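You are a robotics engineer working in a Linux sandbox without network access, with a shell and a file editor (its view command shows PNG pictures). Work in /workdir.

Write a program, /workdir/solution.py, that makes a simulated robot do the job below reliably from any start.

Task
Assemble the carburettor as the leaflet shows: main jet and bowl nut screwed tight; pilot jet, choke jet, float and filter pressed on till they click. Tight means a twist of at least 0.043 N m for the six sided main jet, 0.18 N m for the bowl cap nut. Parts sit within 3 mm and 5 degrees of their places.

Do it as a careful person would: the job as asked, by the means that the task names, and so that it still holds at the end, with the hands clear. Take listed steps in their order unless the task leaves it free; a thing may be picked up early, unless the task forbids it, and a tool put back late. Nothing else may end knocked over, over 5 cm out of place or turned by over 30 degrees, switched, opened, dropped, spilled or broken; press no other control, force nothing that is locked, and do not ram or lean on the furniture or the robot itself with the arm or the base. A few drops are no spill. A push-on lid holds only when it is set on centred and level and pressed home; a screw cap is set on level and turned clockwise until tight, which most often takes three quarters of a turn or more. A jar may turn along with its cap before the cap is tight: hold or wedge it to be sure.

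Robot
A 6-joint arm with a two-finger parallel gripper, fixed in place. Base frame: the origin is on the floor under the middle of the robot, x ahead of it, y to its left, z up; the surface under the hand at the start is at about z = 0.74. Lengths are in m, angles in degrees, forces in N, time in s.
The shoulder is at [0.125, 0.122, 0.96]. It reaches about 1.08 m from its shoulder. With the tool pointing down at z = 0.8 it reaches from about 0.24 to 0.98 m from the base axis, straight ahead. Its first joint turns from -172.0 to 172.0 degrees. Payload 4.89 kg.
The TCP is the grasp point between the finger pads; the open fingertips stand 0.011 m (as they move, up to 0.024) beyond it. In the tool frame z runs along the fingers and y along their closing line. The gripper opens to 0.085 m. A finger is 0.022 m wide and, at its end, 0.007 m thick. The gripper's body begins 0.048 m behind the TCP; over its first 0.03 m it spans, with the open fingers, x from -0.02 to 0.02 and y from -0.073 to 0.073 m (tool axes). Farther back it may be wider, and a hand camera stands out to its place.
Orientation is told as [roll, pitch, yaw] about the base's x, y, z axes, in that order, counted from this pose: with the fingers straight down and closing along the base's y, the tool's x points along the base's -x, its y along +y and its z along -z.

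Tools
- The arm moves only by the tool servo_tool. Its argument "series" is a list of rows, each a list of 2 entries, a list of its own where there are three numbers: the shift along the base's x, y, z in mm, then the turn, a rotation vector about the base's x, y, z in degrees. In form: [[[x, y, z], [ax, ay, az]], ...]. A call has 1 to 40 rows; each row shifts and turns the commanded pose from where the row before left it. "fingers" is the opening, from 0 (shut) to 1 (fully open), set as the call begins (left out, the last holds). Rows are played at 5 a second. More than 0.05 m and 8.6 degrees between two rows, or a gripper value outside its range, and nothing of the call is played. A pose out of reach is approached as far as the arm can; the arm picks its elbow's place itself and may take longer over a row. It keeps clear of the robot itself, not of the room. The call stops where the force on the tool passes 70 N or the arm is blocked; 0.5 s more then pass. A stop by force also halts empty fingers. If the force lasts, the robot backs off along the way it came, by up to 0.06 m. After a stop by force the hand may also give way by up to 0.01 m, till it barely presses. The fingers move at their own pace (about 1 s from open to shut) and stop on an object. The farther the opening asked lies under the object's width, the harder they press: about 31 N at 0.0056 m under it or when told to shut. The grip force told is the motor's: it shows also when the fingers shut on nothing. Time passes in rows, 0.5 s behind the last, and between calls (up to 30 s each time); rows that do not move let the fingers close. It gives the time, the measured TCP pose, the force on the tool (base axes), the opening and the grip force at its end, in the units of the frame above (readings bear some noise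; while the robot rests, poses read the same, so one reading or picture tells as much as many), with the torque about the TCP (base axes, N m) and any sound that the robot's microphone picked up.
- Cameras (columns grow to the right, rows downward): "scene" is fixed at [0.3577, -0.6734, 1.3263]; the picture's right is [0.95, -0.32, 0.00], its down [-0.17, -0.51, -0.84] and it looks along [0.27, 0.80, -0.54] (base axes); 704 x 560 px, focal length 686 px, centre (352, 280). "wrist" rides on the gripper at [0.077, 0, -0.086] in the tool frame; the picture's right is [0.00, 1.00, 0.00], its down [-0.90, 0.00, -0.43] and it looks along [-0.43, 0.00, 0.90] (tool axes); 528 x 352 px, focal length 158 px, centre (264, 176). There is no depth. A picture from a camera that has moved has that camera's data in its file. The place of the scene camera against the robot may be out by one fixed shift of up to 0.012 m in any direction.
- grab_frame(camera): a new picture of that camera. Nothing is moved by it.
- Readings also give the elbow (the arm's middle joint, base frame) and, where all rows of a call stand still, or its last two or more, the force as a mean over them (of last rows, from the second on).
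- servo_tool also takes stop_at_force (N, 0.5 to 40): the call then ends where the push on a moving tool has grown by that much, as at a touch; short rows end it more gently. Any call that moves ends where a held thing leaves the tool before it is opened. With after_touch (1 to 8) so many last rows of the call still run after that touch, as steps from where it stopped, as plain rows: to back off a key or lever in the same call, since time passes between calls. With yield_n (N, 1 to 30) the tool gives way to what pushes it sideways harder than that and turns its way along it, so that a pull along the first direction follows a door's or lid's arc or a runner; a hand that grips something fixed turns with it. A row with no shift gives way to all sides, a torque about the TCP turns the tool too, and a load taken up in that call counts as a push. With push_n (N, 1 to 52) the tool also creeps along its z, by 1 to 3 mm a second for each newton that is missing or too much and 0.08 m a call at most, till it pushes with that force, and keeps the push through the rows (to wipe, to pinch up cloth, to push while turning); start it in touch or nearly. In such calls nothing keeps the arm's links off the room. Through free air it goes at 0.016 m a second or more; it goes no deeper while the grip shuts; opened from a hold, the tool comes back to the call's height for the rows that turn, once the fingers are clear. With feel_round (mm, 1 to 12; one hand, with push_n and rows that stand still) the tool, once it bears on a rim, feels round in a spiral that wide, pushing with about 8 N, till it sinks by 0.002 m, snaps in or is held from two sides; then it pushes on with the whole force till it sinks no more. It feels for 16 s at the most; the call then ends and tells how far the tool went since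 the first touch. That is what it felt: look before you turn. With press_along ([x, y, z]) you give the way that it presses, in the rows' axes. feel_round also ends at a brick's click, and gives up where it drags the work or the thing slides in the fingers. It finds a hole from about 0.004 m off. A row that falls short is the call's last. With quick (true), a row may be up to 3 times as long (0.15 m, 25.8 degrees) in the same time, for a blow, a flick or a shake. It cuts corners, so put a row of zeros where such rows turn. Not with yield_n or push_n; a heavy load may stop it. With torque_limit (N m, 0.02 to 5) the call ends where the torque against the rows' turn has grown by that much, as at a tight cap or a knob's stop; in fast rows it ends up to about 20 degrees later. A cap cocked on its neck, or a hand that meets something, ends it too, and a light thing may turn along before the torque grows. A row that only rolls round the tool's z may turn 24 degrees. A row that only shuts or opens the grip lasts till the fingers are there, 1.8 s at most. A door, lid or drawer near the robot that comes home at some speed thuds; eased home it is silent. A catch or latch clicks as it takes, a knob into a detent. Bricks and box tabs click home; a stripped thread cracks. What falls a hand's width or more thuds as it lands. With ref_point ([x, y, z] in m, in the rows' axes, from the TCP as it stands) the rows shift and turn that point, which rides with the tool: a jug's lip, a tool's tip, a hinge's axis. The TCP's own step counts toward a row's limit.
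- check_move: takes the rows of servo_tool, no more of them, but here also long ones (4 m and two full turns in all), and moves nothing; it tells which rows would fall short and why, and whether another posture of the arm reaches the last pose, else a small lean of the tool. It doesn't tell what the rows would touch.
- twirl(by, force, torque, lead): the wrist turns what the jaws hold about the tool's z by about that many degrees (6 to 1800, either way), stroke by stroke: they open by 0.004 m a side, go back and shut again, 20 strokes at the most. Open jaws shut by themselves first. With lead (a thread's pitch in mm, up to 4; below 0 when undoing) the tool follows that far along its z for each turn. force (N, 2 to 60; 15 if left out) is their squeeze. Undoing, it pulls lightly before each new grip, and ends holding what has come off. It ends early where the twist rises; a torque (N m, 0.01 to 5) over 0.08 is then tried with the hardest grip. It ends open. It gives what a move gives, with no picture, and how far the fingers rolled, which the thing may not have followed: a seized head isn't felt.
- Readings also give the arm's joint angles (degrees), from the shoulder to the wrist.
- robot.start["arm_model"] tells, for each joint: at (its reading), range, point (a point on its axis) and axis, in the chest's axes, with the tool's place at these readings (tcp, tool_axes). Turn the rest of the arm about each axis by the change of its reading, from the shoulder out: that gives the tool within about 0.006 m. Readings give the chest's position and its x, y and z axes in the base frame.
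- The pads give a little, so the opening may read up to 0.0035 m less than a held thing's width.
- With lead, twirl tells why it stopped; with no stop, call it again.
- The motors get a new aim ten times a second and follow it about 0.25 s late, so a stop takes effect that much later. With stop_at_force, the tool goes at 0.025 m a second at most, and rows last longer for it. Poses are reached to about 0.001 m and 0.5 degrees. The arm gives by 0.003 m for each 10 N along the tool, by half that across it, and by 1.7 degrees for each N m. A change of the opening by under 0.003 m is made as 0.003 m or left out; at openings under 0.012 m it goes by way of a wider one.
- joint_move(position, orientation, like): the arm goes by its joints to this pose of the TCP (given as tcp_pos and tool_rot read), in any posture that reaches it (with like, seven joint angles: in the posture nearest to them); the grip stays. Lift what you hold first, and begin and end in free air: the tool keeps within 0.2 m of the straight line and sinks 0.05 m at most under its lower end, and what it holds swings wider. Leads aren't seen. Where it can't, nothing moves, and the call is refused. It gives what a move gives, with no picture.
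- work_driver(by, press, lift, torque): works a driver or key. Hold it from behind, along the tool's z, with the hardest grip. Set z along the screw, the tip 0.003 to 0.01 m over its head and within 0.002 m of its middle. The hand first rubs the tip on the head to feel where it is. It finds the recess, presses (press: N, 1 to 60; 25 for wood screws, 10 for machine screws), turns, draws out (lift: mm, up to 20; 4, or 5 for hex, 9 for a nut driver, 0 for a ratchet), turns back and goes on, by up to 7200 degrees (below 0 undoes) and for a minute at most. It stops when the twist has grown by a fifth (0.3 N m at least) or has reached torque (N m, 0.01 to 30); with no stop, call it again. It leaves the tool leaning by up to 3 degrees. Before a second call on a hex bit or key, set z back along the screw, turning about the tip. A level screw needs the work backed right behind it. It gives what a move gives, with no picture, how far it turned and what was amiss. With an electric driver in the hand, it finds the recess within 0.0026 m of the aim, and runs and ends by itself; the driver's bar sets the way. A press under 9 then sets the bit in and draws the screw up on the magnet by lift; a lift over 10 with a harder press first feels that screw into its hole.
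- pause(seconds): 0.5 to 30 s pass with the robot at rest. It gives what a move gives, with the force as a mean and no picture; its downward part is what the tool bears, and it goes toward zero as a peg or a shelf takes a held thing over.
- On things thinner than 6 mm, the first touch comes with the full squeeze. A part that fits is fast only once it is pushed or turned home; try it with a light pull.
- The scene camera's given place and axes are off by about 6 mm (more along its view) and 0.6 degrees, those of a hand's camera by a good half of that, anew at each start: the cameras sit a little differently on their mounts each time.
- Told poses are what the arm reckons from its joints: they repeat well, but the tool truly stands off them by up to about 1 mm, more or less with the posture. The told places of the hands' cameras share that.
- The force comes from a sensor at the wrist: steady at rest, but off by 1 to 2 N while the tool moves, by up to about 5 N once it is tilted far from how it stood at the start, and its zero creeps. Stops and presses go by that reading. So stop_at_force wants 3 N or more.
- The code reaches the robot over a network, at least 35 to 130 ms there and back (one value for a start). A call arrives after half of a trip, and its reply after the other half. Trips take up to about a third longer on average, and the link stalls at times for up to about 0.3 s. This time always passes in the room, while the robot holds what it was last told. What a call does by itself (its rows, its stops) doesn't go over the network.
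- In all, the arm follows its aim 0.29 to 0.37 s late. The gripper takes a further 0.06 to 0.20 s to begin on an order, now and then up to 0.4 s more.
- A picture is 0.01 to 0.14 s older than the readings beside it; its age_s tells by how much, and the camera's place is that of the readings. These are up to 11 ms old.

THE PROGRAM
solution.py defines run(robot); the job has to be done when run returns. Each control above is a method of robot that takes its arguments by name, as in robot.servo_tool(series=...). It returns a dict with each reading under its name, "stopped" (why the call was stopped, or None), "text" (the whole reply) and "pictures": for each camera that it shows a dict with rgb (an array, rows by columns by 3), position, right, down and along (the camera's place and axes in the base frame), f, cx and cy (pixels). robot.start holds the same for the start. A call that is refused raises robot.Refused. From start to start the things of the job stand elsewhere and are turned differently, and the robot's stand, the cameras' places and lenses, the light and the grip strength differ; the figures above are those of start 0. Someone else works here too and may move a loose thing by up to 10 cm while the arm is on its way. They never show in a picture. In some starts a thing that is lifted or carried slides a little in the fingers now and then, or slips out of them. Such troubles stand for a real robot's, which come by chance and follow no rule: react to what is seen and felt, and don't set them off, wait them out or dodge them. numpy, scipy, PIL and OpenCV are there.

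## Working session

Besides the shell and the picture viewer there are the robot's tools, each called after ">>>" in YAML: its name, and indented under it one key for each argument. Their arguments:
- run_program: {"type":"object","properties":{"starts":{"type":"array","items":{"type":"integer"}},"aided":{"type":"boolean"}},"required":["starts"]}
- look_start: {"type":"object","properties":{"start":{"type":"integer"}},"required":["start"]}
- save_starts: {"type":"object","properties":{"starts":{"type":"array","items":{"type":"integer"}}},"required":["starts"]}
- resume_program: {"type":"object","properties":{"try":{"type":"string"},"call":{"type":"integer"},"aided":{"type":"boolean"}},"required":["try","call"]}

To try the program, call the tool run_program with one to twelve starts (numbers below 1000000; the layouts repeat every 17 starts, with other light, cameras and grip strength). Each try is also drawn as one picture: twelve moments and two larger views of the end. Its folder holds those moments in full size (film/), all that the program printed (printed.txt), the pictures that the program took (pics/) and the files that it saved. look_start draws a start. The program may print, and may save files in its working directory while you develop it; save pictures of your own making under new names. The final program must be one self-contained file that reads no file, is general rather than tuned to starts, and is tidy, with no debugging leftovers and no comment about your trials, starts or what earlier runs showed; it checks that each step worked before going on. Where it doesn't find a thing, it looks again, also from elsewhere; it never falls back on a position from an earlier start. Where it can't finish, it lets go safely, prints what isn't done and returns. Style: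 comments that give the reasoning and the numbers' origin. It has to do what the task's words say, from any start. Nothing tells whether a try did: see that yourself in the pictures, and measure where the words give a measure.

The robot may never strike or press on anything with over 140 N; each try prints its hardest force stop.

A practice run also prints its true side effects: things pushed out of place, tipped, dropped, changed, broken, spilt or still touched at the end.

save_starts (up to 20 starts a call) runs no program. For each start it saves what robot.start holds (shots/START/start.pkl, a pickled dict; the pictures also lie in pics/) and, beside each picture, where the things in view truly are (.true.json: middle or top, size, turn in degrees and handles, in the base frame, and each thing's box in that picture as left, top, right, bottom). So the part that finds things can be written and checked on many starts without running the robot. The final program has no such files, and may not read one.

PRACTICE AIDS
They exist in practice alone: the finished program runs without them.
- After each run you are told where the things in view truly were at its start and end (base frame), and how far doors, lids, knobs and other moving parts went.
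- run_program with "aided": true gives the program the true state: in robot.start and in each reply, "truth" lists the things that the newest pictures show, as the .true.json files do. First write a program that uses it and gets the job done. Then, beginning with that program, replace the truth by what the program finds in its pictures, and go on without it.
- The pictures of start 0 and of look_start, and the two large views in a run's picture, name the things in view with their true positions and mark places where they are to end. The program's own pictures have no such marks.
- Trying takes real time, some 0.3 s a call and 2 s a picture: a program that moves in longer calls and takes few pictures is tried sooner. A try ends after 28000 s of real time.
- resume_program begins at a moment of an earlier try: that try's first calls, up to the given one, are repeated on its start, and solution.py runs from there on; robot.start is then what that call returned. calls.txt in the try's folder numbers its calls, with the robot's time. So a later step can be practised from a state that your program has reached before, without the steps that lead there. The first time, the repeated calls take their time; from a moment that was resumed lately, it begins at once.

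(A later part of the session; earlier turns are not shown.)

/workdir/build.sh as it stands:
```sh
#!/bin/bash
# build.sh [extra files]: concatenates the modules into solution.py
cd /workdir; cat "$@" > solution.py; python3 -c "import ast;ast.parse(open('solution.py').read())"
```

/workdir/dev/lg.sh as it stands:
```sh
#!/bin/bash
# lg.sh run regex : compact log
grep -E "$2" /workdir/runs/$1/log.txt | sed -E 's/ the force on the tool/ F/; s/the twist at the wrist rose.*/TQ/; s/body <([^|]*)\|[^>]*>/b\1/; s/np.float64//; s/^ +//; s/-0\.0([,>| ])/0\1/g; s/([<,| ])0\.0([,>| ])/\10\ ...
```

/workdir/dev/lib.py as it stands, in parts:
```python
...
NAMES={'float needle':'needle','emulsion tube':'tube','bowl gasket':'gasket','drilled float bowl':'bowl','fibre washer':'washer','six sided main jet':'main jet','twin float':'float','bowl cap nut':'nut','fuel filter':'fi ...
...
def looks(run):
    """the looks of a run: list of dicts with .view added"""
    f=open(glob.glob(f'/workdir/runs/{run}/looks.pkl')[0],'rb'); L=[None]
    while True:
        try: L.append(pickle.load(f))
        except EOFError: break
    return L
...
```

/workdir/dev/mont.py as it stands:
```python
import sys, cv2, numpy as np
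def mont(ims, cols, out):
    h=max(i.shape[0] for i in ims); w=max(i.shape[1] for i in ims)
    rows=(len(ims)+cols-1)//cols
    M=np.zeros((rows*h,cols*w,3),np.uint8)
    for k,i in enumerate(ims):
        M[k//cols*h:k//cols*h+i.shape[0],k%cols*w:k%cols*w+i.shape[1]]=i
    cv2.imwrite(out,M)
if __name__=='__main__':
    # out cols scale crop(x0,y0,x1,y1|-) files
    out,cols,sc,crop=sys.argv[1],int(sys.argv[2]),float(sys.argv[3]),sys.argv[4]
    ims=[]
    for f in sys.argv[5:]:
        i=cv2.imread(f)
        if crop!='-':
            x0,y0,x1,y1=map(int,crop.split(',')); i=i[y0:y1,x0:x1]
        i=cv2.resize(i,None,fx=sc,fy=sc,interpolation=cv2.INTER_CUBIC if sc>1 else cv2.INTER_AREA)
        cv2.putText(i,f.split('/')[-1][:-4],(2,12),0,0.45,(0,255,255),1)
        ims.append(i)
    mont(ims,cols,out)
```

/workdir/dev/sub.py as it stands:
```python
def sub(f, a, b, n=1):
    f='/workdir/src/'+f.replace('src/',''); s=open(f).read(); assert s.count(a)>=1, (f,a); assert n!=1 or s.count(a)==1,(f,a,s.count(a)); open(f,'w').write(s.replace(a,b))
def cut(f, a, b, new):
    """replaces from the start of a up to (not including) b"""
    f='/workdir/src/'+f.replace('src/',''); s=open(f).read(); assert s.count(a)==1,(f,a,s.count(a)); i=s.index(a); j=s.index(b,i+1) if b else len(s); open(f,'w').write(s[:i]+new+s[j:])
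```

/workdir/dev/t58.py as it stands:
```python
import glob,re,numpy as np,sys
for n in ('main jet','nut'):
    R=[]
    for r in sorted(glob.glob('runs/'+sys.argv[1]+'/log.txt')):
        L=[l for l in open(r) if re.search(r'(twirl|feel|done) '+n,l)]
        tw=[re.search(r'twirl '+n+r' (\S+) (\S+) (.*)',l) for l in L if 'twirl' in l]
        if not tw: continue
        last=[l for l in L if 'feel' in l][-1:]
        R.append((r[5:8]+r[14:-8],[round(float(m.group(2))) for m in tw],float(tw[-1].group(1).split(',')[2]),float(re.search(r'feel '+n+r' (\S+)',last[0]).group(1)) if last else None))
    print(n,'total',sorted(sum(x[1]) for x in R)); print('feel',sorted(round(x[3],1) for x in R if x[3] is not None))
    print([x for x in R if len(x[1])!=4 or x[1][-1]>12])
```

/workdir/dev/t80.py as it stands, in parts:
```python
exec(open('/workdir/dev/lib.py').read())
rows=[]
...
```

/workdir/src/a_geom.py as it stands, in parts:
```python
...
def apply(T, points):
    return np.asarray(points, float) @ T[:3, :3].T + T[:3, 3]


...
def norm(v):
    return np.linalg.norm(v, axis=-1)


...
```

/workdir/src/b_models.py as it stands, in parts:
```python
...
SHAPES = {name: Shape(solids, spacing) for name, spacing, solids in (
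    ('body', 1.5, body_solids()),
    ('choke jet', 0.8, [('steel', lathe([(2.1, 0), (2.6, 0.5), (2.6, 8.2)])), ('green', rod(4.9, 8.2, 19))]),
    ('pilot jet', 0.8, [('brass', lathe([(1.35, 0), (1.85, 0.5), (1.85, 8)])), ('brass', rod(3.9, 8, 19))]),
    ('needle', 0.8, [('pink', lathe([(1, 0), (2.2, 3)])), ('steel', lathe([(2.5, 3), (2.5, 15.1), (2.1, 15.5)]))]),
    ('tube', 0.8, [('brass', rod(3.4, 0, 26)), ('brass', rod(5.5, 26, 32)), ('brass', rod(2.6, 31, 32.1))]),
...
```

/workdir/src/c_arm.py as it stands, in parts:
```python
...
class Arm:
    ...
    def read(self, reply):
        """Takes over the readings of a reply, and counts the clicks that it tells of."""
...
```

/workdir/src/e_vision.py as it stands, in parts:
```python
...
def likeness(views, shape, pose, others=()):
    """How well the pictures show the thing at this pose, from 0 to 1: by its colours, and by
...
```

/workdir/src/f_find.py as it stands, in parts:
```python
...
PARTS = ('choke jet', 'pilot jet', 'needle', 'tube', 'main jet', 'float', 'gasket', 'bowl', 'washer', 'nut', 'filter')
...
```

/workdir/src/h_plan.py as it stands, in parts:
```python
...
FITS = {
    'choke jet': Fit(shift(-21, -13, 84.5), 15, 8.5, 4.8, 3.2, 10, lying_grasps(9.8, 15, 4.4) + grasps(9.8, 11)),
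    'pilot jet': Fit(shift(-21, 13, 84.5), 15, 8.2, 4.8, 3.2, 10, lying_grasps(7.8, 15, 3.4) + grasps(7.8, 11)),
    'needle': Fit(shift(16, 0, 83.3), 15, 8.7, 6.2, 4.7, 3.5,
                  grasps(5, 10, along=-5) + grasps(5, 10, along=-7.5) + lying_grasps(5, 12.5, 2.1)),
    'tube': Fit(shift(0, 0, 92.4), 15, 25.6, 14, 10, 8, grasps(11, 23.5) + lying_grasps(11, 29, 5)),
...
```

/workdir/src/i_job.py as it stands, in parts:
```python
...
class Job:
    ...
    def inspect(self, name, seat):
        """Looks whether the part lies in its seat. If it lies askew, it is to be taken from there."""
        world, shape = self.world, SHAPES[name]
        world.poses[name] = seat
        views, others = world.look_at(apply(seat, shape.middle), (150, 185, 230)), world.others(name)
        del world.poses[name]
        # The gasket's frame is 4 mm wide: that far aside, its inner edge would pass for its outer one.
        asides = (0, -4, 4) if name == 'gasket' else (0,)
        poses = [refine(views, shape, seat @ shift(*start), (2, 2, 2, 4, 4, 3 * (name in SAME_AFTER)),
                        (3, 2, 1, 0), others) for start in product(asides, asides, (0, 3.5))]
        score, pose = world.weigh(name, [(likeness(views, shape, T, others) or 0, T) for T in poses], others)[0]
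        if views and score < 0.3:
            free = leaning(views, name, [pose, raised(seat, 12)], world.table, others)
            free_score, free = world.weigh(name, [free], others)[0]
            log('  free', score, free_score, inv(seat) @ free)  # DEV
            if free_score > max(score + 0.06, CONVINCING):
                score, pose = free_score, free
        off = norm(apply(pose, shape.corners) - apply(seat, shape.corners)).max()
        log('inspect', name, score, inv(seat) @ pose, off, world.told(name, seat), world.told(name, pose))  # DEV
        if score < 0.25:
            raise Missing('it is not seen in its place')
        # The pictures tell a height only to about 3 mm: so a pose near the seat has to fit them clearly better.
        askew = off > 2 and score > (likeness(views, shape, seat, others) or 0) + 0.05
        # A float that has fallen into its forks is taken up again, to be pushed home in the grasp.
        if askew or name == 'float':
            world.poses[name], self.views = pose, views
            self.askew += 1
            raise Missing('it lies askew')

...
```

```bash
cd /workdir; for n in 'choke jet' 'pilot jet' needle tube 'main jet' float gasket bowl washer nut filter; do echo -n "$n: "; for r in runs/063_start*; do grep "see $n" $r/log.txt | sed -E 's/.*\[([0-9.]*).*/\1/' | tr '\n' '/' ; echo -n ' '; done; echo; done; python3 dev/t58.py '063_*' | tail -30; grep -h inspect runs/063_*/log.txt | awk '{print $4,$5,$7}' | sort | awk '{a[$1]=a[$1]" "$2"/"$3} END{for(k in a)print k,a[k]}'; dev/lg.sh 063_start179 'bowl' 170; dev/lg.sh 063_start180 'washer' 170
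```

```text
choke jet: 0.63/0.59/ 0.73/ 0.59/ 0.61/ 0.67/ 0.6/ 0.57/ 0.65/0.68/ 0.6/ 0.66/ 0.7/0.7/ 0.72/ 
pilot jet: 0.67/ 0.64/ 0.64/ 0.63/ 0.68/ 0.67/ 0.59/0.64/ 0.71/ 0.68/ 0.68/ 0.76/0.7/ 0.71/ 
needle: 0.48/ 0.62/ 0.51/ 0.58/ 0.74/ 0.58/ 0.55/ 0.74/ 0.54/ 0.62/ 0.59/ 0.52/ 
tube: 0.68/ 0.69/ 0.58/ 0.65/ 0.75/0.7/ 0.72/ 0.48/ 0.67/ 0.7/ 0.68/ 0.64/ 0.72/ 
main jet: 0.58/0.69/ 0.66/ 0.67/ 0.58/0.61/ 0.68/ 0.73/0.74/ 0.54/ 0.72/ 0.65/0.68/ 0.59/ 0.78/ 0.67/0.68/ 
float: 0.52/ 0.61/ 0.52/ 0.52/ 0.59/ 0.56/ 0.43/0.48/0.49/ 0.54/ 0.53/ 0.5/0.53/ 0.46/ 0.49/ 
gasket: 0.7/ 0.44/ 0.7/ 0.69/ 0.46/ 0.37/ 0.68/ 0.42/ 0.7/ 0.68/ 0.67/ 0.72/ 
bowl: 0.68/ 0.71/ /0.78/ 0.74/ 0.78/ 0.72/ 0.58/ 0.79/0.76/ 0.61/ 0.72/ 0.65/ 0.68/ 
washer: 0.67/ 0.71/ 0.66/0.69/ 0.69/ 0.74/ 0.74/ 0.61/ 0.77/ 0.7/ 0.67/ 0.75/0.82/0.81/0.81/ 0.75/ 
nut: 0.7/ 0.59/ 0.75/ 0.74/ 0.8/ 0.77/ 0.65/ 0.74/ 0.75/ 0.78/ 0.8/ 0.79/ 
filter: 0.66/0.66/ 0.67/ 0.67/ 0.64/0.66/ 0.7/0.7/ 0.69/ //0.65/ 0.65/0.68/ 0.6/0.61/ 0.63/ 0.47/ 0.66/0.67/ 
main jet total [1038, 1042, 1042, 1042, 1058, 1060, 1062, 1073, 1073, 1074, 1074, 1086]
feel [-0.5, -0.1, -0.0, 0.0, 0.0, 0.1, 0.1, 0.2, 0.5, 0.7, 0.7, 0.8]
[]
nut total [1069, 1071, 1073, 1073, 1074, 1074, 1074, 1074, 1081, 1083, 1084, 1084]
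feel [-0.6, -0.5, -0.1, -0.1, 0.1, 0.2, 0.2, 0.2, 0.5, 0.8, 1.0, 1.1]
[]
washer  0.68/0.73 0.75/0.41 0.76/1.62 0.77/0.79 0.77/0.81 0.77/0.83 0.79/0.96 0.79/1.01 0.79/1.21 0.80/0.62 0.83/0.99 0.83/1.31
gasket  0.39/2.35 0.41/0.99 0.44/0.90 0.46/1.39 0.47/0.93 0.47/1.21 0.48/2.89 0.49/0.89 0.49/1.32 0.50/1.28 0.53/0.96 0.56/1.55
bowl  0.50/1.26 0.54/0.67 0.57/0.44 0.57/0.86 0.57/2.08 0.58/0.95 0.59/0.53 0.61/0.78 0.62/0.75 0.62/0.77 0.64/0.71 0.65/0.45 0.65/0.46
50 p15 survey {'body': [700.0, -40.0], 'leaflet': [983.0, 24.0], 'other leaflet': [936.0, -720.0], 'fuse block': [679.0, -490.0], 'jet block': [608.0, 89.0], 'bowl': [766
644 p58   see bowl [0.72, 0.39, 0.24, 0.17]
644 p58 plan bowl <65.3,-122.7,0|0,0,114.9> ((4.4), 0) TRUE -0.4,0.2,0.2 tilt 0
650 p59 last look bowl 0.67 TRUE -0.4,0.2,0.2 tilt 0
660 p59 grip bowl 58.00 29.20
667 p61 hover bowl b-0.1,-0.1,0.2 TRUE -0.2,0.7,-0.2 tilt 0
681 p61 offer bowl 0.00 0 <-0.4,0.4,0.1|-0.1,0.5,-0.2> -0.4,0,2.7 None
689 p63 inspect bowl 0.57 <-0.9,-0.4,0.6|-1.5,0.8,-0.4> 2.08 TRUE -0.1,0.5,-0.4 tilt 0 TRUE -0.1,-0.2,-1.0 tilt 0
689 p63 TROUBLE bowl it lies askew
691 p63 plan bowl <-0.6,0.8,82.2|-0.5,1.7,-90.2> ((4.5), 0) TRUE -0.1,-0.2,-1.0 tilt 0
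694 p64 last look bowl 0.48 TRUE -0.1,-0.2,-1.0 tilt 0
700 p64 grip bowl 58.00 29.70
707 p66 hover bowl b-0.1,-0.1,0 TRUE 0.6,0.7,-1.4 tilt 1
720 p66 offer bowl 0.00 0 <-0.1,-0.2,1.1|0.2,0.3,-0.1> 0.1,-0.5,6.0 None
727 p68 inspect bowl 0.58 <0.5,0.6,-0.1|0.2,-0.7,-0.1> 0.95 TRUE -0.2,0.5,-0.3 tilt 0 TRUE -0.7,0.8,-0.2 tilt 0
727 p68 done bowl
49 p15 survey {'body': [650.0, -90.0], 'leaflet': [922.0, 1.0], 'other leaflet': [892.0, -770.0], 'fuse block': [631.0, -535.0], 'jet block': [655.0, 93.0], 'bowl': [495.
773 p69   see washer [0.75, 0.75, 0.39]
773 p69 plan washer <52.9,158.3,17.0|0,0,0.9> ((2.9), 0) TRUE -0.2,0,-0.8 tilt 0
776 p70 last look washer 0.68 TRUE -0.2,0,-0.8 tilt 0
791 p70 grip washer 22.10 20.30
796 p71 TROUBLE washer it slipped out of the fingers
796 p72 SLIP washer <15.4,48.1,147.3|0.2,-0.4,-5.5> TRUE 50.6,24.4,-146.1 tilt 5
813 p75   see washer [0.82, 0.82, 0.26, 0.24]
813 p75 plan washer <66.1,72.5,0|0,0,0.1> ((4.4), 2) TRUE 0.1,-0.3,-0.8 tilt 0
822 p76 last look washer 0.66 TRUE 0.1,-0.3,-0.8 tilt 0
843 p76 grip washer 19.50 0.00
844 p76 TROUBLE washer the fingers did not close on it
856 p78   see washer [0.81, 0.81, 0.24, 0.2]
856 p78 plan washer <61.1,67.7,0|0,0,1.1> ((4.4), 2) TRUE 0,-0.5,-0.8 tilt 0
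870 p79 last look washer 0.66 TRUE 0,-0.5,-0.8 tilt 0
889 p79 grip washer 19.90 0.10
890 p79 TROUBLE washer the fingers did not close on it
905 p81   see washer [0.81, 0.81, 0.21, 0.21]
905 p81 plan washer <61.4,67.4,0|0,0,-0.7> ((2.4), 3) TRUE -0.3,-0.2,-0.8 tilt 0
914 p82 last look washer 0.65 TRUE -0.3,-0.2,-0.8 tilt 0
933 p82 grip washer 22.50 19.80
946 p84 hover washer b-0.2,-0.4,-0.3 TRUE 0.9,0.4,-0.3 tilt 1
953 p84 offer washer 0.00 0 <-0.2,0.2,5.5|-0.1,-1.1,0.1> -0.1,1.3,1.2  F
964 p84 offer washer -1.00 0 <1.0,-0.2,0.5|1.6,-0.1,0> -0.2,1.0,1.4  F
973 p86 inspect washer 0.83 <-0.9,-0.2,0.2|2.2,2.8,0> 1.31 TRUE 0.8,0,-0.1 tilt 0 TRUE 0,-0.2,-0.3 tilt 0
973 p86 done washer
```

```bash
cd /workdir && for r in runs/0[456]*_start*; do [ -f $r/log.txt ] && grep -E "inspect (bowl|washer|gasket)" $r/log.txt | awk -v r=${r##*/} '$7>1.8 {print r,$4,$5,$6,$7,$9,$11}'; done | sort -k2,2 -k5,5n | sed -E 's/-0\.0([,>| ])/0\1/g' | cut -c1-110
```

```text
056_start145 bowl 0.61 <-0.9,-0.9,0.8|-0.8,0.6,-0.3> 1.94 0.2,-0.6,-0.8 0
054_start128 bowl 0.50 <-0.1,-1.0,0.4|-1.8,-0.1,-0.6> 1.95 0.6,-0.3,0.2 0
048_start101 bowl 0.58 <-0.3,-1.1,0.6|-1.3,-0.2,-0.5> 2.00 -0.4,0.5,-1.2 0
063_start179 bowl 0.57 <-0.9,-0.4,0.6|-1.5,0.8,-0.4> 2.08 -0.1,0.5,-0.4 0
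052_start117 bowl 0.53 <0.7,-0.5,0.5|-1.4,-1.6,0.1> 2.20 0.2,0.2,-0.4 0
054_start136 bowl 0.59 <-0.1,-0.1,3.5|-0.2,-1.7,-0.1> 4.57 -0.2,0.5,3.0 3
059_start136 bowl 0.62 <0.3,-0.5,4.3|-0.4,-0.1,-0.3> 4.62 -0.7,0.7,4.0 0
054_start136 bowl 0.67 <0.9,0.1,3.1|-0.2,-2.9,-0.3> 4.70 0.0,0.4,2.9 3
059_start136 bowl 0.65 <-0.3,0.1,4.3|-0.5,-0.3,0.3> 4.72 0.3,0.5,3.9 0
054_start136 bowl 0.68 <0.7,0.0,3.2|-0.2,-2.7,-0.3> 4.76 -0.3,0.5,3.0 3
054_start136 bowl 0.61 <-0.1,0.2,3.6|-0.1,-1.9,0.1> 4.79 0,0.7,3.0 3
054_start136 bowl 0.66 <0.6,0,3.3|-0.2,-2.8,-0.2> 4.82 0,0.6,2.9 3
059_start136 bowl 0.66 <0.0,0.3,4.4|-0.3,-0.4,0.4> 4.82 0.4,0.6,4.1 0
054_start136 bowl 0.64 <0.1,-0.1,3.3|-0.2,-2.6,-0.1> 4.89 -0.3,0.8,2.9 3
054_start136 bowl 0.67 <0.6,-0.1,3.4|-0.1,-2.7,-0.2> 4.90 -0.1,0.6,3.0 3
054_start136 bowl 0.61 <-0.1,0.1,3.8|-0.1,-1.8,-0.4> 4.92 0.2,0.5,3.0 3
059_start136 bowl 0.66 <0.0,0.2,4.5|-0.4,-0.3,0.5> 4.93 0.4,0.6,4.2 0
054_start136 bowl 0.66 <0.7,-0.3,3.5|-0.1,-2.7,-0.5> 5.00 -0.1,0.5,3.1 3
054_start136 bowl 0.67 <0.6,-0.2,3.4|-0.2,-2.8,-0.2> 5.01 -0.4,0.7,3.0 3
054_start136 bowl 0.68 <0.6,-0.4,3.4|-0.1,-2.8,-0.5> 5.01 -0.1,0.5,3.1 3
054_start136 bowl 0.67 <0.2,0.1,3.6|-0.3,-2.8,0.0> 5.29 -0.2,1.0,3.0 3
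057_start159 gasket 0.48 <-0.4,-0.1,1.0|0.9,-0.7,0.2> 1.91 -0.3,0.1,0.1 0
053_start126 gasket 0.47 <0.1,0.1,1.4|0.9,-0.2,0.1> 2.04 -0.2,0.8,0.7 0
055_start136 gasket 0.47 <0.5,0,1.0|-0.9,1.1,-0.3> 2.04 0.1,0.6,0.4 0
056_start142 gasket 0.34 <-1.0,-0.4,1.2|0.7,0.1,0.3> 2.12 0.5,1.9,0.3 0
063_start1010 gasket 0.39 <-0.6,0,1.6|0.6,0.6,0.3> 2.35 0.0,0.3,-0.5 0
056_start140 gasket 0.45 <-0.6,0.3,1.3|0.8,-1.2,-0.1> 2.38 -0.8,1.2,0 0
052_start113 gasket 0.38 <-0.5,0.2,1.3|1.3,-0.8,0.1> 2.57 -0.2,0.6,0.3 0
054_start136 gasket 0.53 <-0.7,-0.3,-0.1|-2.6,-2.1,-0.2> 2.58 -0.3,1.5,2.5 4
052_start120 gasket 0.44 <-0.6,0.1,2.2|0.5,-0.5,-0.1> 2.83 0.4,1.7,-0.1 0
063_start170 gasket 0.48 <-0.2,-0.1,2.3|0.5,0.6,0.2> 2.89 -0.3,-0.6,0.3 0
053_start120 gasket 0.47 <-0.5,0.2,1.7|1.1,-1.2,0.2> 3.02 0.4,0.8,-0.2 0
059_start136 gasket 0.30 <-0.5,-1.4,0.8|-3.1,0.4,-0.6> 3.12 2.1,3.6,3.4 6
057_start161 gasket 0.11 <-1.2,0.4,-0.9|3.4,0.7,0.1> 3.46 60.3,160.0,-80.2 0
047_start7 gasket 0.45 <1.4,0.0,2.7|-0.3,2.0,-0.1> 4.11 -0.2,1.9,1.6 4
060_start136 gasket 0.47 <3.6,-0.5,0.5|-0.5,-0.7,0.7> 4.20 0.1,3.6,-0.6 1
057_start155 gasket 0.37 <-1.3,-0.2,1.8|-1.5,-3.4,0.1> 4.52 -0.1,0.3,2.4 4
060_start136 gasket 0.50 <4.0,-0.7,-0.5|-0.6,0.4,0.9> 4.68 0.1,4.6,0.4 1
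055_start136 gasket 0.47 <-2.1,-0.1,2.3|-0.3,-2.9,-0.5> 4.69 -0.2,2.6,2.4 4
060_start136 gasket 0.49 <4.2,-0.7,0.1|0.3,-0.8,0.8> 4.78 1.1,4.6,-0.6 1
060_start136 gasket 0.44 <4.2,-0.3,0.2|-1.1,1.7,0.7> 4.95 0.1,4.6,0.4 1
057_start161 gasket 0.06 <1.4,2.1,3.6|1.2,-1.6,0.1> 5.65 60.3,160.0,-80.4 0
055_start136 gasket 0.27 <0.3,0.4,-2.3|-4.0,-5.0,0.3> 7.00 2.1,2.6,3.4 6
059_start136 gasket 0.60 <3.3,-3.1,2.8|3.0,4.4,0.4> 8.21 3.1,3.6,3.4 6
059_start136 gasket 0.34 <-0.8,1.1,-3.8|-3.8,-5.4,0.5> 8.66 2.1,3.6,3.4 6
059_start136 gasket 0.47 <3.1,-2.5,4.6|3.9,4.0,0.6> 9.71 3.1,3.6,3.4 6
056_start150 washer 0.76 <-0.3,-0.2,-1.6|-0.6,-1.6,0> 1.99 -1.1,0.3,-0.3 0
043_start33 washer 0.07 <-1.8,0.5,8.8|-3.0,9.0,-0.1> 10.95 0.0,0.1,-23.9 19
```

```bash
cd /workdir && cat > /tmp/e.py <<'E'
import sys; sys.path.insert(0,'/workdir/dev')
from sub import sub
sub('src/i_job.py','''        # The pictures tell a height only to about 3 mm: so a pose near the seat has to fit them clearly better.
        askew = off > 2 and score > (likeness(views, shape, seat, others) or 0) + 0.05
''','''        # What misses its seat rides 4 mm too high or more, the gasket maybe with one corner only. The pictures
        # tell a height only to about 3 mm: so a pose near the seat has to fit them clearly better.
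        askew = off > (2 if name == 'gasket' else 3) and score > (likeness(views, shape, seat, others) or 0) + 0.05
''')
E
python3 /tmp/e.py; ./build.sh src/[a-j]_*.py
```

```text
(no output)
```

>>> run_program:
  starts: [171,172,173,174,175,176,181,182,183,184,185,186]
  aided: true

```text
start 171: the program ran to its end; ended at 1036 s after 421 calls; force stops 0; side effects: none; picture: runs/064_start171/film.png
truly, at the start (base frame, m): float needle middle [0.796, 0.18, 0.748], turned 136.0 degrees; emulsion tube middle [0.833, 0.175, 0.756], turned 50.0 degrees; bowl gasket middle [0.668, -0.132, 0.755], turned -79.0 degrees; drilled float bowl middle [0.767, -0.065, 0.756], turned -55.0 degrees; fibre washer middle [0.653, 0.259, 0.758], turned -73.0 degrees; pilot jet middle [0.824, 0.082, 0.744], turned 16.0 degrees; choke jet middle [0.637, 0.052, 0.745], turned 177.0 degrees; six sided main jet middle [0.831, 0.002, 0.744], turned 63.0 degrees; twin float middle [0.537, 0.122, 0.749], turned 82.0 degrees; bowl cap nut middle [0.564, -0.031, 0.751], turned 45.0 degrees; fuel filter middle [0.555, -0.199, 0.751], turned -131.0 degrees; ribbed board middle [0.668, -0.132, 0.747], turned -79.0 degrees
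truly, at the end (base frame, m): bowl gasket middle [0.7, 0.06, 0.821], turned -90.0 degrees; drilled float bowl middle [0.7, 0.06, 0.837], turned -90.0 degrees; bowl cap nut middle [0.7, 0.06, 0.866], turned 47.0 degrees; fuel filter middle [0.726, 0.01, 0.84], turned -104.0 degrees; ribbed board middle [0.668, -0.132, 0.747], turned -79.0 degrees; peg block middle [0.74, -0.21, 0.748], turned -90.0 degrees; carburettor leaflet middle [0.967, 0.148, 0.873], turned -92.0 degrees; jet block middle [0.616, 0.295, 0.748], turned -73.0 degrees; fifteen amp fuse middle [0.707, -0.34, 0.759], turned -90.0 degrees; ten amp fuse middle [0.653, -0.34, 0.759], turned -90.0 degrees; twenty amp fuse middle [0.707, -0.37, 0.759], turned -90.0 degrees; thirty amp fuse middle [0.653, -0.37, 0.759], turned -90.0 degrees; slotted block middle [0.68, -0.385, 0.748], turned -90.0 degrees; fifteen amp fuse middle [0.707, -0.4, 0.759], turned -90.0 degrees; ten amp fuse middle [0.653, -0.4, 0.759], turned -90.0 degrees
The carburettor is assembled.

start 172: the program ran to its end; ended at 909 s after 374 calls; force stops 0; side effects: none; picture: runs/064_start172/film.png
truly, at the start (base frame, m): float needle middle [0.829, 0.287, 0.748], turned 38.0 degrees; emulsion tube middle [0.799, 0.244, 0.756], turned 70.0 degrees; bowl gasket middle [0.736, -0.092, 0.755], turned -104.0 degrees; drilled float bowl middle [0.572, -0.117, 0.756], turned -155.0 degrees; fibre washer middle [0.677, 0.214, 0.758], turned -99.0 degrees; pilot jet middle [0.855, 0.047, 0.744], turned 99.0 degrees; choke jet middle [0.662, 0.147, 0.745], turned -87.0 degrees; six sided main jet middle [0.658, -0.03, 0.744], turned -72.0 degrees; twin float middle [0.772, 0.373, 0.749], turned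 65.0 degrees; bowl cap nut middle [0.646, 0.102, 0.751], turned 28.0 degrees; fuel filter middle [0.834, -0.054, 0.751], turned 135.0 degrees; ribbed board middle [0.736, -0.092, 0.747], turned -104.0 degrees; ten amp fuse middle [0.703, -0.34, 0.759], turned -90.0 degrees; peg block middle [0.79, -0.21, 0.748], turned -90.0 degrees; thirty amp fuse middle [0.703, -0.37, 0.759], turned -90.0 degrees; fifteen amp fuse middle [0.757, -0.34, 0.759], turned -90.0 degrees
truly, at the end (base frame, m): bowl gasket middle [0.75, 0.06, 0.821], turned -90.0 degrees; drilled float bowl middle [0.75, 0.061, 0.837], turned -89.0 degrees; bowl cap nut middle [0.75, 0.06, 0.866], turned 45.0 degrees; fuel filter middle [0.776, 0.01, 0.84], turned -75.0 degrees; ribbed board middle [0.736, -0.092, 0.747], turned -104.0 degrees; carburettor leaflet middle [1.021, 0.082, 0.873], turned -76.0 degrees; peg block middle [0.79, -0.21, 0.748], turned -90.0 degrees; jet block middle [0.659, 0.262, 0.748], turned -99.0 degrees; fifteen amp fuse middle [0.757, -0.34, 0.759], turned -90.0 degrees; ten amp fuse middle [0.703, -0.34, 0.759], turned -90.0 degrees; twenty amp fuse middle [0.757, -0.37, 0.759], turned -90.0 degrees; thirty amp fuse middle [0.703, -0.37, 0.759], turned -90.0 degrees; slotted block middle [0.73, -0.385, 0.748], turned -90.0 degrees; fifteen amp fuse middle [0.757, -0.4, 0.759], turned -90.0 degrees; ten amp fuse middle [0.703, -0.4, 0.759], turned -90.0 degrees
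The carburettor is assembled.

start 173: the program ran to its end; ended at 990 s after 395 calls; force stops 0; side effects: none; picture: runs/064_start173/film.png
truly, at the start (base frame, m): float needle middle [0.606, -0.033, 0.748], turned -65.0 degrees; emulsion tube middle [0.789, -0.114, 0.756], turned -12.0 degrees; bowl gasket middle [0.55, -0.119, 0.755], turned -101.0 degrees; drilled float bowl middle [0.758, -0.212, 0.756], turned -109.0 degrees; fibre washer middle [0.66, 0.069, 0.758], turned -95.0 degrees; pilot jet middle [0.778, 0.138, 0.744], turned 49.0 degrees; choke jet middle [0.753, 0.062, 0.745], turned 164.0 degrees; six sided main jet middle [0.81, -0.067, 0.744], turned 180.0 degrees; twin float middle [0.534, 0.072, 0.749], turned 100.0 degrees; bowl cap nut middle [0.595, -0.331, 0.751], turned 46.0 degrees; fuel filter middle [0.639, -0.299, 0.751], turned 171.0 degrees; ribbed board middle [0.55, -0.119, 0.747], turned -101.0 degrees; jet block middle [0.64, 0.116, 0.748], turned -95.0 degrees; peg block middle [0.687, -0.312, 0.748], turned -110.0 degrees; carburettor leaflet middle [0.947, -0.123, 0.873], turned -91.0 degrees
truly, at the end (base frame, m): bowl gasket middle [0.7, -0.04, 0.821], turned -90.0 degrees; drilled float bowl middle [0.7, -0.04, 0.837], turned -90.0 degrees; fibre washer middle [0.7, -0.04, 0.854], turned -109.0 degrees; bowl cap nut middle [0.7, -0.04, 0.866], turned 28.0 degrees; fuel filter middle [0.726, -0.09, 0.84], turned -160.0 degrees; carburettor leaflet middle [0.947, -0.123, 0.873], turned -91.0 degrees; ribbed board middle [0.55, -0.119, 0.747], turned -101.0 degrees; peg block middle [0.687, -0.312, 0.748], turned -110.0 degrees; jet block middle [0.64, 0.116, 0.748], turned -95.0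 degrees; fifteen amp fuse middle [0.707, -0.44, 0.759], turned -90.0 degrees; ten amp fuse middle [0.653, -0.44, 0.759], turned -90.0 degrees; twenty amp fuse middle [0.707, -0.47, 0.759], turned -90.0 degrees; thirty amp fuse middle [0.653, -0.47, 0.759], turned -90.0 degrees; slotted block middle [0.68, -0.485, 0.748], turned -90.0 degrees; fifteen amp fuse middle [0.707, -0.5, 0.759], turned -90.0 degrees; ten amp fuse middle [0.653, -0.5, 0.759], turned -90.0 degrees
The carburettor is assembled.

start 174: the program ran to its end; ended at 951 s after 398 calls; force stops 0; side effects: none; picture: runs/064_start174/film.png
truly, at the start (base frame, m): emulsion tube middle [0.471, 0.149, 0.756], turned -100.0 degrees; bowl gasket middle [0.557, -0.123, 0.755], turned -62.0 degrees; drilled float bowl middle [0.663, -0.09, 0.756], turned 77.0 degrees; fibre washer middle [0.642, 0.173, 0.758], turned -91.0 degrees; pilot jet middle [0.755, 0.311, 0.744], turned -99.0 degrees; choke jet middle [0.555, 0.099, 0.745], turned 41.0 degrees; six sided main jet middle [0.603, 0.319, 0.744], turned -116.0 degrees; twin float middle [0.717, 0.211, 0.749], turned -35.0 degrees; bowl cap nut middle [0.834, -0.172, 0.751], turned 145.0 degrees; fuel filter middle [0.522, -0.192, 0.751], turned 0.0 degrees; jet block middle [0.618, 0.219, 0.748], turned -91.0 degrees; ribbed board middle [0.557, -0.123, 0.747], turned -62.0 degrees
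truly, at the end (base frame, m): bowl gasket middle [0.65, 0.06, 0.821], turned -90.0 degrees; drilled float bowl middle [0.65, 0.06, 0.837], turned 90.0 degrees; bowl cap nut middle [0.65, 0.06, 0.866], turned 154.0 degrees; fuel filter middle [0.676, 0.01, 0.84], turned -62.0 degrees; ribbed board middle [0.557, -0.123, 0.747], turned -62.0 degrees; carburettor leaflet middle [0.923, 0.113, 0.873], turned -92.0 degrees; peg block middle [0.69, -0.21, 0.748], turned -90.0 degrees; jet block middle [0.618, 0.219, 0.748], turned -91.0 degrees; fifteen amp fuse middle [0.657, -0.34, 0.759], turned -90.0 degrees; ten amp fuse middle [0.603, -0.34, 0.759], turned -90.0 degrees; twenty amp fuse middle [0.657, -0.37, 0.759], turned -90.0 degrees; slotted block middle [0.63, -0.385, 0.748], turned -90.0 degrees
The carburettor is assembled.

start 175: the program ran to its end; ended at 931 s after 393 calls; force stops 0; side effects: none; picture: runs/064_start175/film.png
truly, at the start (base frame, m): emulsion tube middle [0.729, 0.017, 0.756], turned 70.0 degrees; bowl gasket middle [0.541, -0.14, 0.755], turned -99.0 degrees; drilled float bowl middle [0.73, -0.211, 0.756], turned 101.0 degrees; fibre washer middle [0.608, 0.15, 0.758], turned -84.0 degrees; pilot jet middle [0.496, 0.044, 0.744], turned 86.0 degrees; choke jet middle [0.527, 0.017, 0.745], turned -107.0 degrees; twin float middle [0.753, 0.197, 0.749], turned -84.0 degrees; bowl cap nut middle [0.5, -0.279, 0.751], turned 23.0 degrees; fuel filter middle [0.621, -0.299, 0.751], turned 125.0 degrees
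truly, at the end (base frame, m): bowl gasket middle [0.65, -0.04, 0.821], turned -90.0 degrees; drilled float bowl middle [0.65, -0.04, 0.837], turned 90.0 degrees; fibre washer middle [0.65, -0.04, 0.854], turned -98.0 degrees; bowl cap nut middle [0.65, -0.04, 0.866], turned 30.0 degrees; fuel filter middle [0.676, -0.09, 0.84], turned -105.0 degrees; ribbed board middle [0.541, -0.14, 0.747], turned -99.0 degrees; carburettor leaflet middle [0.919, 0.006, 0.873], turned -87.0 degrees; peg block middle [0.673, -0.342, 0.748], turned -86.0 degrees; jet block middle [0.578, 0.192, 0.748], turned -84.0 degrees; fifteen amp fuse middle [0.657, -0.44, 0.759], turned -90.0 degrees; ten amp fuse middle [0.603, -0.44, 0.759], turned -90.0 degrees; twenty amp fuse middle [0.657, -0.47, 0.759], turned -90.0 degrees; slotted block middle [0.63, -0.485, 0.748], turned -90.0 degrees
The carburettor is assembled.

start 176: the program ran to its end; ended at 925 s after 370 calls; force stops 0; side effects: none; picture: runs/064_start176/film.png
truly, at the start (base frame, m): float needle middle [0.78, -0.267, 0.748], turned 25.0 degrees; emulsion tube middle [0.603, 0.069, 0.756], turned -5.0 degrees; bowl gasket middle [0.659, -0.33, 0.755], turned -99.0 degrees; drilled float bowl middle [0.598, -0.136, 0.756], turned -129.0 degrees; fibre washer middle [0.746, 0.048, 0.758], turned -93.0 degrees; pilot jet middle [0.844, -0.181, 0.744], turned -98.0 degrees; choke jet middle [0.695, -0.045, 0.745], turned -145.0 degrees; six sided main jet middle [0.68, -0.006, 0.744], turned -102.0 degrees; twin float middle [0.841, 0.01, 0.749], turned -139.0 degrees; bowl cap nut middle [0.6, -0.405, 0.751], turned -43.0 degrees; fuel filter middle [0.819, -0.505, 0.751], turned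 171.0 degrees
truly, at the end (base frame, m): bowl gasket middle [0.75, -0.14, 0.821], turned -90.0 degrees; drilled float bowl middle [0.75, -0.14, 0.837], turned -90.0 degrees; fibre washer middle [0.75, -0.141, 0.854], turned -122.0 degrees; bowl cap nut middle [0.75, -0.14, 0.866], turned -55.0 degrees; fuel filter middle [0.776, -0.19, 0.84], turned -139.0 degrees; ribbed board middle [0.659, -0.33, 0.747], turned -99.0 degrees; carburettor leaflet middle [1.016, -0.16, 0.873], turned -87.0 degrees; peg block middle [0.79, -0.41, 0.748], turned -90.0 degrees; jet block middle [0.723, 0.094, 0.748], turned -93.0 degrees; fifteen amp fuse middle [0.757, -0.54, 0.759], turned -90.0 degrees; slotted block middle [0.73, -0.585, 0.748], turned -90.0 degrees
The carburettor is assembled.

start 181: the program ran to its end; ended at 996 s after 419 calls; force stops 0; side effects: none; picture: runs/064_start181/film.png
truly, at the start (base frame, m): float needle middle [0.601, 0.15, 0.748], turned 121.0 degrees; emulsion tube middle [0.708, 0.109, 0.756], turned -74.0 degrees; bowl gasket middle [0.678, -0.147, 0.755], turned -70.0 degrees; drilled float bowl middle [0.8, -0.148, 0.756], turned 60.0 degrees; fibre washer middle [0.7, 0.169, 0.758], turned -114.0 degrees; pilot jet middle [0.656, 0.053, 0.744], turned -21.0 degrees; choke jet middle [0.646, 0.091, 0.745], turned -87.0 degrees; six sided main jet middle [0.599, -0.127, 0.744], turned -63.0 degrees; twin float middle [0.872, 0.297, 0.749], turned -161.0 degrees; bowl cap nut middle [0.583, -0.003, 0.751], turned -116.0 degrees; fuel filter middle [0.866, -0.019, 0.751], turned 71.0 degrees; jet block middle [0.696, 0.22, 0.748], turned -114.0 degrees
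truly, at the end (base frame, m): bowl gasket middle [0.75, 0.01, 0.821], turned -90.0 degrees; drilled float bowl middle [0.75, 0.01, 0.837], turned 91.0 degrees; bowl cap nut middle [0.75, 0.01, 0.866], turned -149.0 degrees; fuel filter middle [0.776, -0.04, 0.84], turned -60.0 degrees; ribbed board middle [0.678, -0.147, 0.747], turned -70.0 degrees; carburettor leaflet middle [1.009, -0.058, 0.873], turned -88.0 degrees; peg block middle [0.79, -0.26, 0.748], turned -90.0 degrees; jet block middle [0.696, 0.22, 0.748], turned -114.0 degrees
The carburettor is assembled.

start 182: the program ran to its end; ended at 1024 s after 424 calls; force stops 0; side effects: none; picture: runs/064_start182/film.png
truly, at the start (base frame, m): float needle middle [0.655, -0.014, 0.748], turned 41.0 degrees; emulsion tube middle [0.658, -0.165, 0.756], turned 153.0 degrees; bowl gasket middle [0.538, -0.287, 0.755], turned -111.0 degrees; drilled float bowl middle [0.543, -0.413, 0.756], turned 85.0 degrees; fibre washer middle [0.51, -0.037, 0.758], turned -92.0 degrees; pilot jet middle [0.412, 0.107, 0.744], turned -79.0 degrees; choke jet middle [0.64, -0.045, 0.745], turned -166.0 degrees; six sided main jet middle [0.559, 0.111, 0.744], turned 27.0 degrees; twin float middle [0.655, -0.306, 0.749], turned 172.0 degrees; bowl cap nut middle [0.454, -0.287, 0.751], turned 54.0 degrees; fuel filter middle [0.456, -0.123, 0.751], turned -61.0 degrees; jet block middle [0.487, 0.009, 0.748], turned -92.0 degrees; ribbed board middle [0.538, -0.287, 0.747], turned -111.0 degrees
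truly, at the end (base frame, m): bowl gasket middle [0.6, -0.14, 0.821], turned -90.0 degrees; drilled float bowl middle [0.6, -0.14, 0.837], turned 90.0 degrees; bowl cap nut middle [0.6, -0.14, 0.866], turned 76.0 degrees; fuel filter middle [0.626, -0.19, 0.84], turned -60.0 degrees; ribbed board middle [0.538, -0.287, 0.747], turned -111.0 degrees; carburettor leaflet middle [0.875, -0.194, 0.873], turned -78.0 degrees; peg block middle [0.64, -0.41, 0.748], turned -90.0 degrees; jet block middle [0.487, 0.009, 0.748], turned -92.0 degrees; slotted block middle [0.58, -0.585, 0.748], turned -90.0 degrees
washer: it slipped out of the fingers
The carburettor is assembled.

start 183: the program ran to its end; ended at 1127 s after 439 calls; force stops 0; side effects: none; picture: runs/064_start183/film.png
truly, at the start (base frame, m): emulsion tube middle [0.688, -0.072, 0.756], turned -28.0 degrees; bowl gasket middle [0.349, -0.375, 0.755], turned -145.0 degrees; drilled float bowl middle [0.452, -0.265, 0.756], turned 30.0 degrees; fibre washer middle [0.572, -0.238, 0.758], turned -142.0 degrees; pilot jet middle [0.693, -0.302, 0.744], turned 70.0 degrees; choke jet middle [0.652, -0.318, 0.745], turned -122.0 degrees; six sided main jet middle [0.49, -0.357, 0.75], turned 135.0 degrees; twin float middle [0.778, -0.296, 0.749], turned -136.0 degrees; bowl cap nut middle [0.341, -0.532, 0.751], turned -49.0 degrees; fuel filter middle [0.491, -0.464, 0.751], turned 150.0 degrees; jet block middle [0.592, -0.191, 0.748], turned -142.0 degrees; ribbed board middle [0.349, -0.375, 0.747], turned -145.0 degrees
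truly, at the end (base frame, m): bowl gasket middle [0.538, -0.381, 0.821], turned -135.0 degrees; drilled float bowl middle [0.538, -0.382, 0.837], turned 45.0 degrees; bowl cap nut middle [0.537, -0.382, 0.866], turned -61.0 degrees; fuel filter middle [0.52, -0.436, 0.84], turned -167.0 degrees; carburettor leaflet middle [0.674, -0.591, 0.873], turned -137.0 degrees; ribbed board middle [0.349, -0.375, 0.747], turned -145.0 degrees; peg block middle [0.375, -0.601, 0.748], turned -135.0 degrees; jet block middle [0.592, -0.191, 0.748], turned -142.0 degrees; fifteen amp fuse middle [0.259, -0.67, 0.759], turned -135.0 degrees; ten amp fuse middle [0.221, -0.631, 0.759], turned -135.0 degrees; twenty amp fuse middle [0.238, -0.691, 0.759], turned -135.0 degrees; thirty amp fuse middle [0.2, -0.653, 0.759], turned -135.0 degrees; slotted block middle [0.208, -0.682, 0.748], turned -135.0 degrees; fifteen amp fuse middle [0.217, -0.712, 0.759], turned -135.0 degrees; ten amp fuse middle [0.179, -0.674, 0.759], turned -135.0 degrees
The carburettor is assembled.

start 184: the program ran to its end; ended at 981 s after 406 calls; force stops 0; side effects: none; picture: runs/064_start184/film.png
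truly, at the start (base frame, m): float needle middle [0.447, -0.125, 0.748], turned 154.0 degrees; emulsion tube middle [0.699, 0.185, 0.756], turned -124.0 degrees; bowl gasket middle [0.52, -0.233, 0.755], turned -69.0 degrees; drilled float bowl middle [0.668, 0.067, 0.756], turned -66.0 degrees; fibre washer middle [0.505, -0.04, 0.758], turned -106.0 degrees; pilot jet middle [0.59, 0.084, 0.744], turned 173.0 degrees; choke jet middle [0.485, -0.138, 0.745], turned 142.0 degrees; six sided main jet middle [0.595, -0.194, 0.744], turned 79.0 degrees; twin float middle [0.558, 0.144, 0.749], turned 175.0 degrees; bowl cap nut middle [0.496, -0.37, 0.751], turned 83.0 degrees; fuel filter middle [0.611, -0.404, 0.751], turned -4.0 degrees; jet block middle [0.494, 0.011, 0.748], turned -106.0 degrees; carburettor leaflet middle [0.855, -0.163, 0.873], turned -81.0 degrees; ribbed board middle [0.52, -0.233, 0.747], turned -69.0 degrees
truly, at the end (base frame, m): bowl gasket middle [0.6, -0.09, 0.821], turned -90.0 degrees; drilled float bowl middle [0.6, -0.089, 0.837], turned -90.0 degrees; fibre washer middle [0.601, -0.09, 0.854], turned -102.0 degrees; bowl cap nut middle [0.6, -0.09, 0.866], turned 72.0 degrees; fuel filter middle [0.626, -0.14, 0.84], turned -87.0 degrees; ribbed board middle [0.52, -0.233, 0.747], turned -69.0 degrees; carburettor leaflet middle [0.855, -0.163, 0.873], turned -81.0 degrees; peg block middle [0.64, -0.36, 0.748], turned -90.0 degrees; jet block middle [0.494, 0.011, 0.748], turned -106.0 degrees; fifteen amp fuse middle [0.607, -0.49, 0.759], turned -90.0 degrees; ten amp fuse middle [0.553, -0.49, 0.759], turned -90.0 degrees; twenty amp fuse middle [0.607, -0.52, 0.759], turned -90.0 degrees; thirty amp fuse middle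 [0.553, -0.52, 0.759], turned -90.0 degrees; slotted block middle [0.58, -0.535, 0.748], turned -90.0 degrees; fifteen amp fuse middle [0.607, -0.55, 0.759], turned -90.0 degrees; ten amp fuse middle [0.553, -0.55, 0.759], turned -90.0 degrees
The carburettor is assembled.

start 185: the program ran to its end; ended at 936 s after 383 calls; force stops 0; side effects: none; picture: runs/064_start185/film.png
truly, at the start (base frame, m): emulsion tube middle [0.508, -0.019, 0.756], turned 170.0 degrees; bowl gasket middle [0.527, -0.16, 0.755], turned -83.0 degrees; drilled float bowl middle [0.623, -0.116, 0.756], turned -62.0 degrees; fibre washer middle [0.54, 0.116, 0.758], turned -90.0 degrees; pilot jet middle [0.523, 0.041, 0.744], turned -90.0 degrees; choke jet middle [0.414, -0.022, 0.745], turned 158.0 degrees; six sided main jet middle [0.477, -0.035, 0.744], turned 174.0 degrees; twin float middle [0.659, 0.133, 0.749], turned 148.0 degrees; bowl cap nut middle [0.51, -0.339, 0.751], turned -72.0 degrees; fuel filter middle [0.706, -0.037, 0.751], turned 102.0 degrees; jet block middle [0.515, 0.161, 0.748], turned -90.0 degrees
truly, at the end (base frame, m): bowl gasket middle [0.6, 0.01, 0.821], turned -90.0 degrees; drilled float bowl middle [0.6, 0.01, 0.837], turned -90.0 degrees; bowl cap nut middle [0.6, 0.01, 0.866], turned -31.0 degrees; fuel filter middle [0.626, -0.04, 0.84], turned -71.0 degrees; ribbed board middle [0.527, -0.16, 0.747], turned -83.0 degrees; carburettor leaflet middle [0.852, 0.061, 0.873], turned -89.0 degrees; peg block middle [0.64, -0.26, 0.748], turned -90.0 degrees; jet block middle [0.515, 0.161, 0.748], turned -90.0 degrees; fifteen amp fuse middle [0.607, -0.39, 0.759], turned -90.0 degrees; ten amp fuse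 middle [0.553, -0.39, 0.759], turned -90.0 degrees; twenty amp fuse middle [0.607, -0.42, 0.759], turned -90.0 degrees; thirty amp fuse middle [0.553, -0.42, 0.759], turned -90.0 degrees; slotted block middle [0.58, -0.435, 0.748], turned -90.0 degrees
The carburettor is assembled.

start 186: the program ran to its end; ended at 1199 s after 497 calls; force stops 0; side effects: none; picture: runs/064_start186/film.png
truly, at the start (base frame, m): float needle middle [0.624, 0.286, 0.748], turned -100.0 degrees; emulsion tube middle [0.638, -0.005, 0.756], turned -116.0 degrees; bowl gasket middle [0.608, -0.194, 0.755], turned -94.0 degrees; drilled float bowl middle [0.755, -0.205, 0.756], turned 157.0 degrees; fibre washer middle [0.685, 0.112, 0.758], turned -83.0 degrees; pilot jet middle [0.805, 0.009, 0.744], turned 2.0 degrees; choke jet middle [0.75, 0.244, 0.745], turned -8.0 degrees; six sided main jet middle [0.757, 0.162, 0.744], turned 79.0 degrees; twin float middle [0.581, 0.028, 0.749], turned 76.0 degrees; bowl cap nut middle [0.575, -0.08, 0.751], turned 65.0 degrees; fuel filter middle [0.651, -0.301, 0.751], turned 62.0 degrees; ribbed board middle [0.608, -0.194, 0.747], turned -94.0 degrees; peg block middle [0.74, -0.31, 0.748], turned -90.0 degrees; ten amp fuse middle [0.653, -0.44, 0.759], turned -90.0 degrees; thirty amp fuse middle [0.653, -0.47, 0.759], turned -90.0 degrees; fifteen amp fuse middle [0.707, -0.44, 0.759], turned -90.0 degrees
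truly, at the end (base frame, m): bowl gasket middle [0.7, -0.039, 0.821], turned -90.0 degrees; drilled float bowl middle [0.7, -0.039, 0.837], turned -90.0 degrees; bowl cap nut middle [0.7, -0.04, 0.866], turned 27.0 degrees; fuel filter middle [0.726, -0.09, 0.84], turned -63.0 degrees; ribbed board middle [0.608, -0.194, 0.747], turned -94.0 degrees; carburettor leaflet middle [0.966, -0.077, 0.873], turned -90.0 degrees; peg block middle [0.74, -0.31, 0.748], turned -90.0 degrees; jet block middle [0.655, 0.154, 0.748], turned -83.0 degrees; fifteen amp fuse middle [0.707, -0.44, 0.759], turned -90.0 degrees; ten amp fuse middle [0.653, -0.44, 0.759], turned -90.0 degrees; twenty amp fuse middle [0.707, -0.47, 0.759], turned -90.0 degrees; thirty amp fuse middle [0.653, -0.47, 0.759], turned -90.0 degrees; slotted block middle [0.68, -0.485, 0.748], turned -90.0 degrees; fifteen amp fuse middle [0.707, -0.5, 0.759], turned -90.0 degrees
needle: it slipped out of the fingers
The carburettor is assembled.
```

```bash
cd /workdir && cat > dev/t81.py <<'E'
exec(open('/workdir/dev/lib.py').read())
out={}
for f in sorted(glob.glob(f'/workdir/runs/{sys.argv[1]}/looks.pkl')):
    run=f.split('/')[-2]; L=looks(run)[1:]; last={}
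    for d in L:
        tr=d['truth'] or []
        for t in (tr['things'] if isinstance(tr,dict) else tr):
            n=NAMES.get(t['name'],t['name'])
            if n in PARTS and (n in d['fitted']): last[n]=t
    B=L[-1]['poses']['body']
    for n in PARTS[:-1]:
        if n in last:
            want=apply(B@FITS[n].seat,SHAPES[n].middle); out.setdefault(n,[]).append((norm(np.array(last[n]['centre'])*1000-want),last[n]['tilt'],run))
        else: out.setdefault(n,[]).append((np.nan,np.nan,run))
for n,r in out.items():
    a=np.array([x[:2] for x in r],float); k=~np.isnan(a[:,0])
    print('%-10s seen %d/%d'%(n,k.sum(),len(a)),'worst off %.1f (%s) worst tilt %.0f'%(np.nanmax(a[:,0]),r[np.nanargmax(a[:,0])][2],np.nanmax(a[:,1])) if k.any() else '')
E
python3 dev/t81.py '06[34]_*'; dev/lg.sh 064_start186 'needle' 150 | tail -16
```

```text
choke jet  seen 24/24 worst off 1.3 (064_start174) worst tilt 0
pilot jet  seen 24/24 worst off 1.3 (064_start174) worst tilt 0
needle     seen 18/24 worst off 1.3 (064_start173) worst tilt 8
tube       seen 24/24 worst off 1.2 (064_start184) worst tilt 0
main jet   seen 24/24 worst off 1.2 (064_start184) worst tilt 0
float      seen 24/24 worst off 1.3 (064_start184) worst tilt 0
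gasket     seen 24/24 worst off 1.5 (064_start184) worst tilt 0
bowl       seen 24/24 worst off 2.0 (064_start184) worst tilt 0
washer     seen 24/24 worst off 1.6 (064_start184) worst tilt 180
nut        seen 24/24 worst off 1.2 (064_start184) worst tilt 0
350 p41 last look needle 0.56 TRUE 0.3,-0.9,-0.3 tilt 90
359 p41 grip needle 4.80 26.40
371 p42 laid needle -0.83
381 p44   see needle [0.59, 0.59, 0.4, 0.4]
381 p44 plan needle <-136.9,307.1,2.5|47.1,-80.8,47.1> None TRUE -0.4,-0.7,-1.3 tilt 90
400 p45 last look needle 0.62 TRUE -0.4,-0.7,-1.3 tilt 90
411 p45 grip needle 4.80 26.30
425 p46 laid needle 0.36
435 p48   see needle [0.71, 0.71, 0.39, 0.39]
435 p48 plan needle <-139.5,300.3,0|0.0,0,1.4> ((2.4), 0) TRUE -0.5,-0.6,-0.6 tilt 0
440 p49 last look needle 0.65 TRUE -0.5,-0.6,-0.6 tilt 0
445 p49 grip needle 4.80 25.60
454 p51 hover needle b0.2,0.1,0 TRUE -0.8,-0.2,-1.5 tilt 1
461 p51 offer needle 0.00 0 <0.4,-0.1,4.7|0.4,-0.1,0.1> -0.5,-0.2,1.4 None
475 p51 feel needle 0.15  F
477 p51 done needle
```

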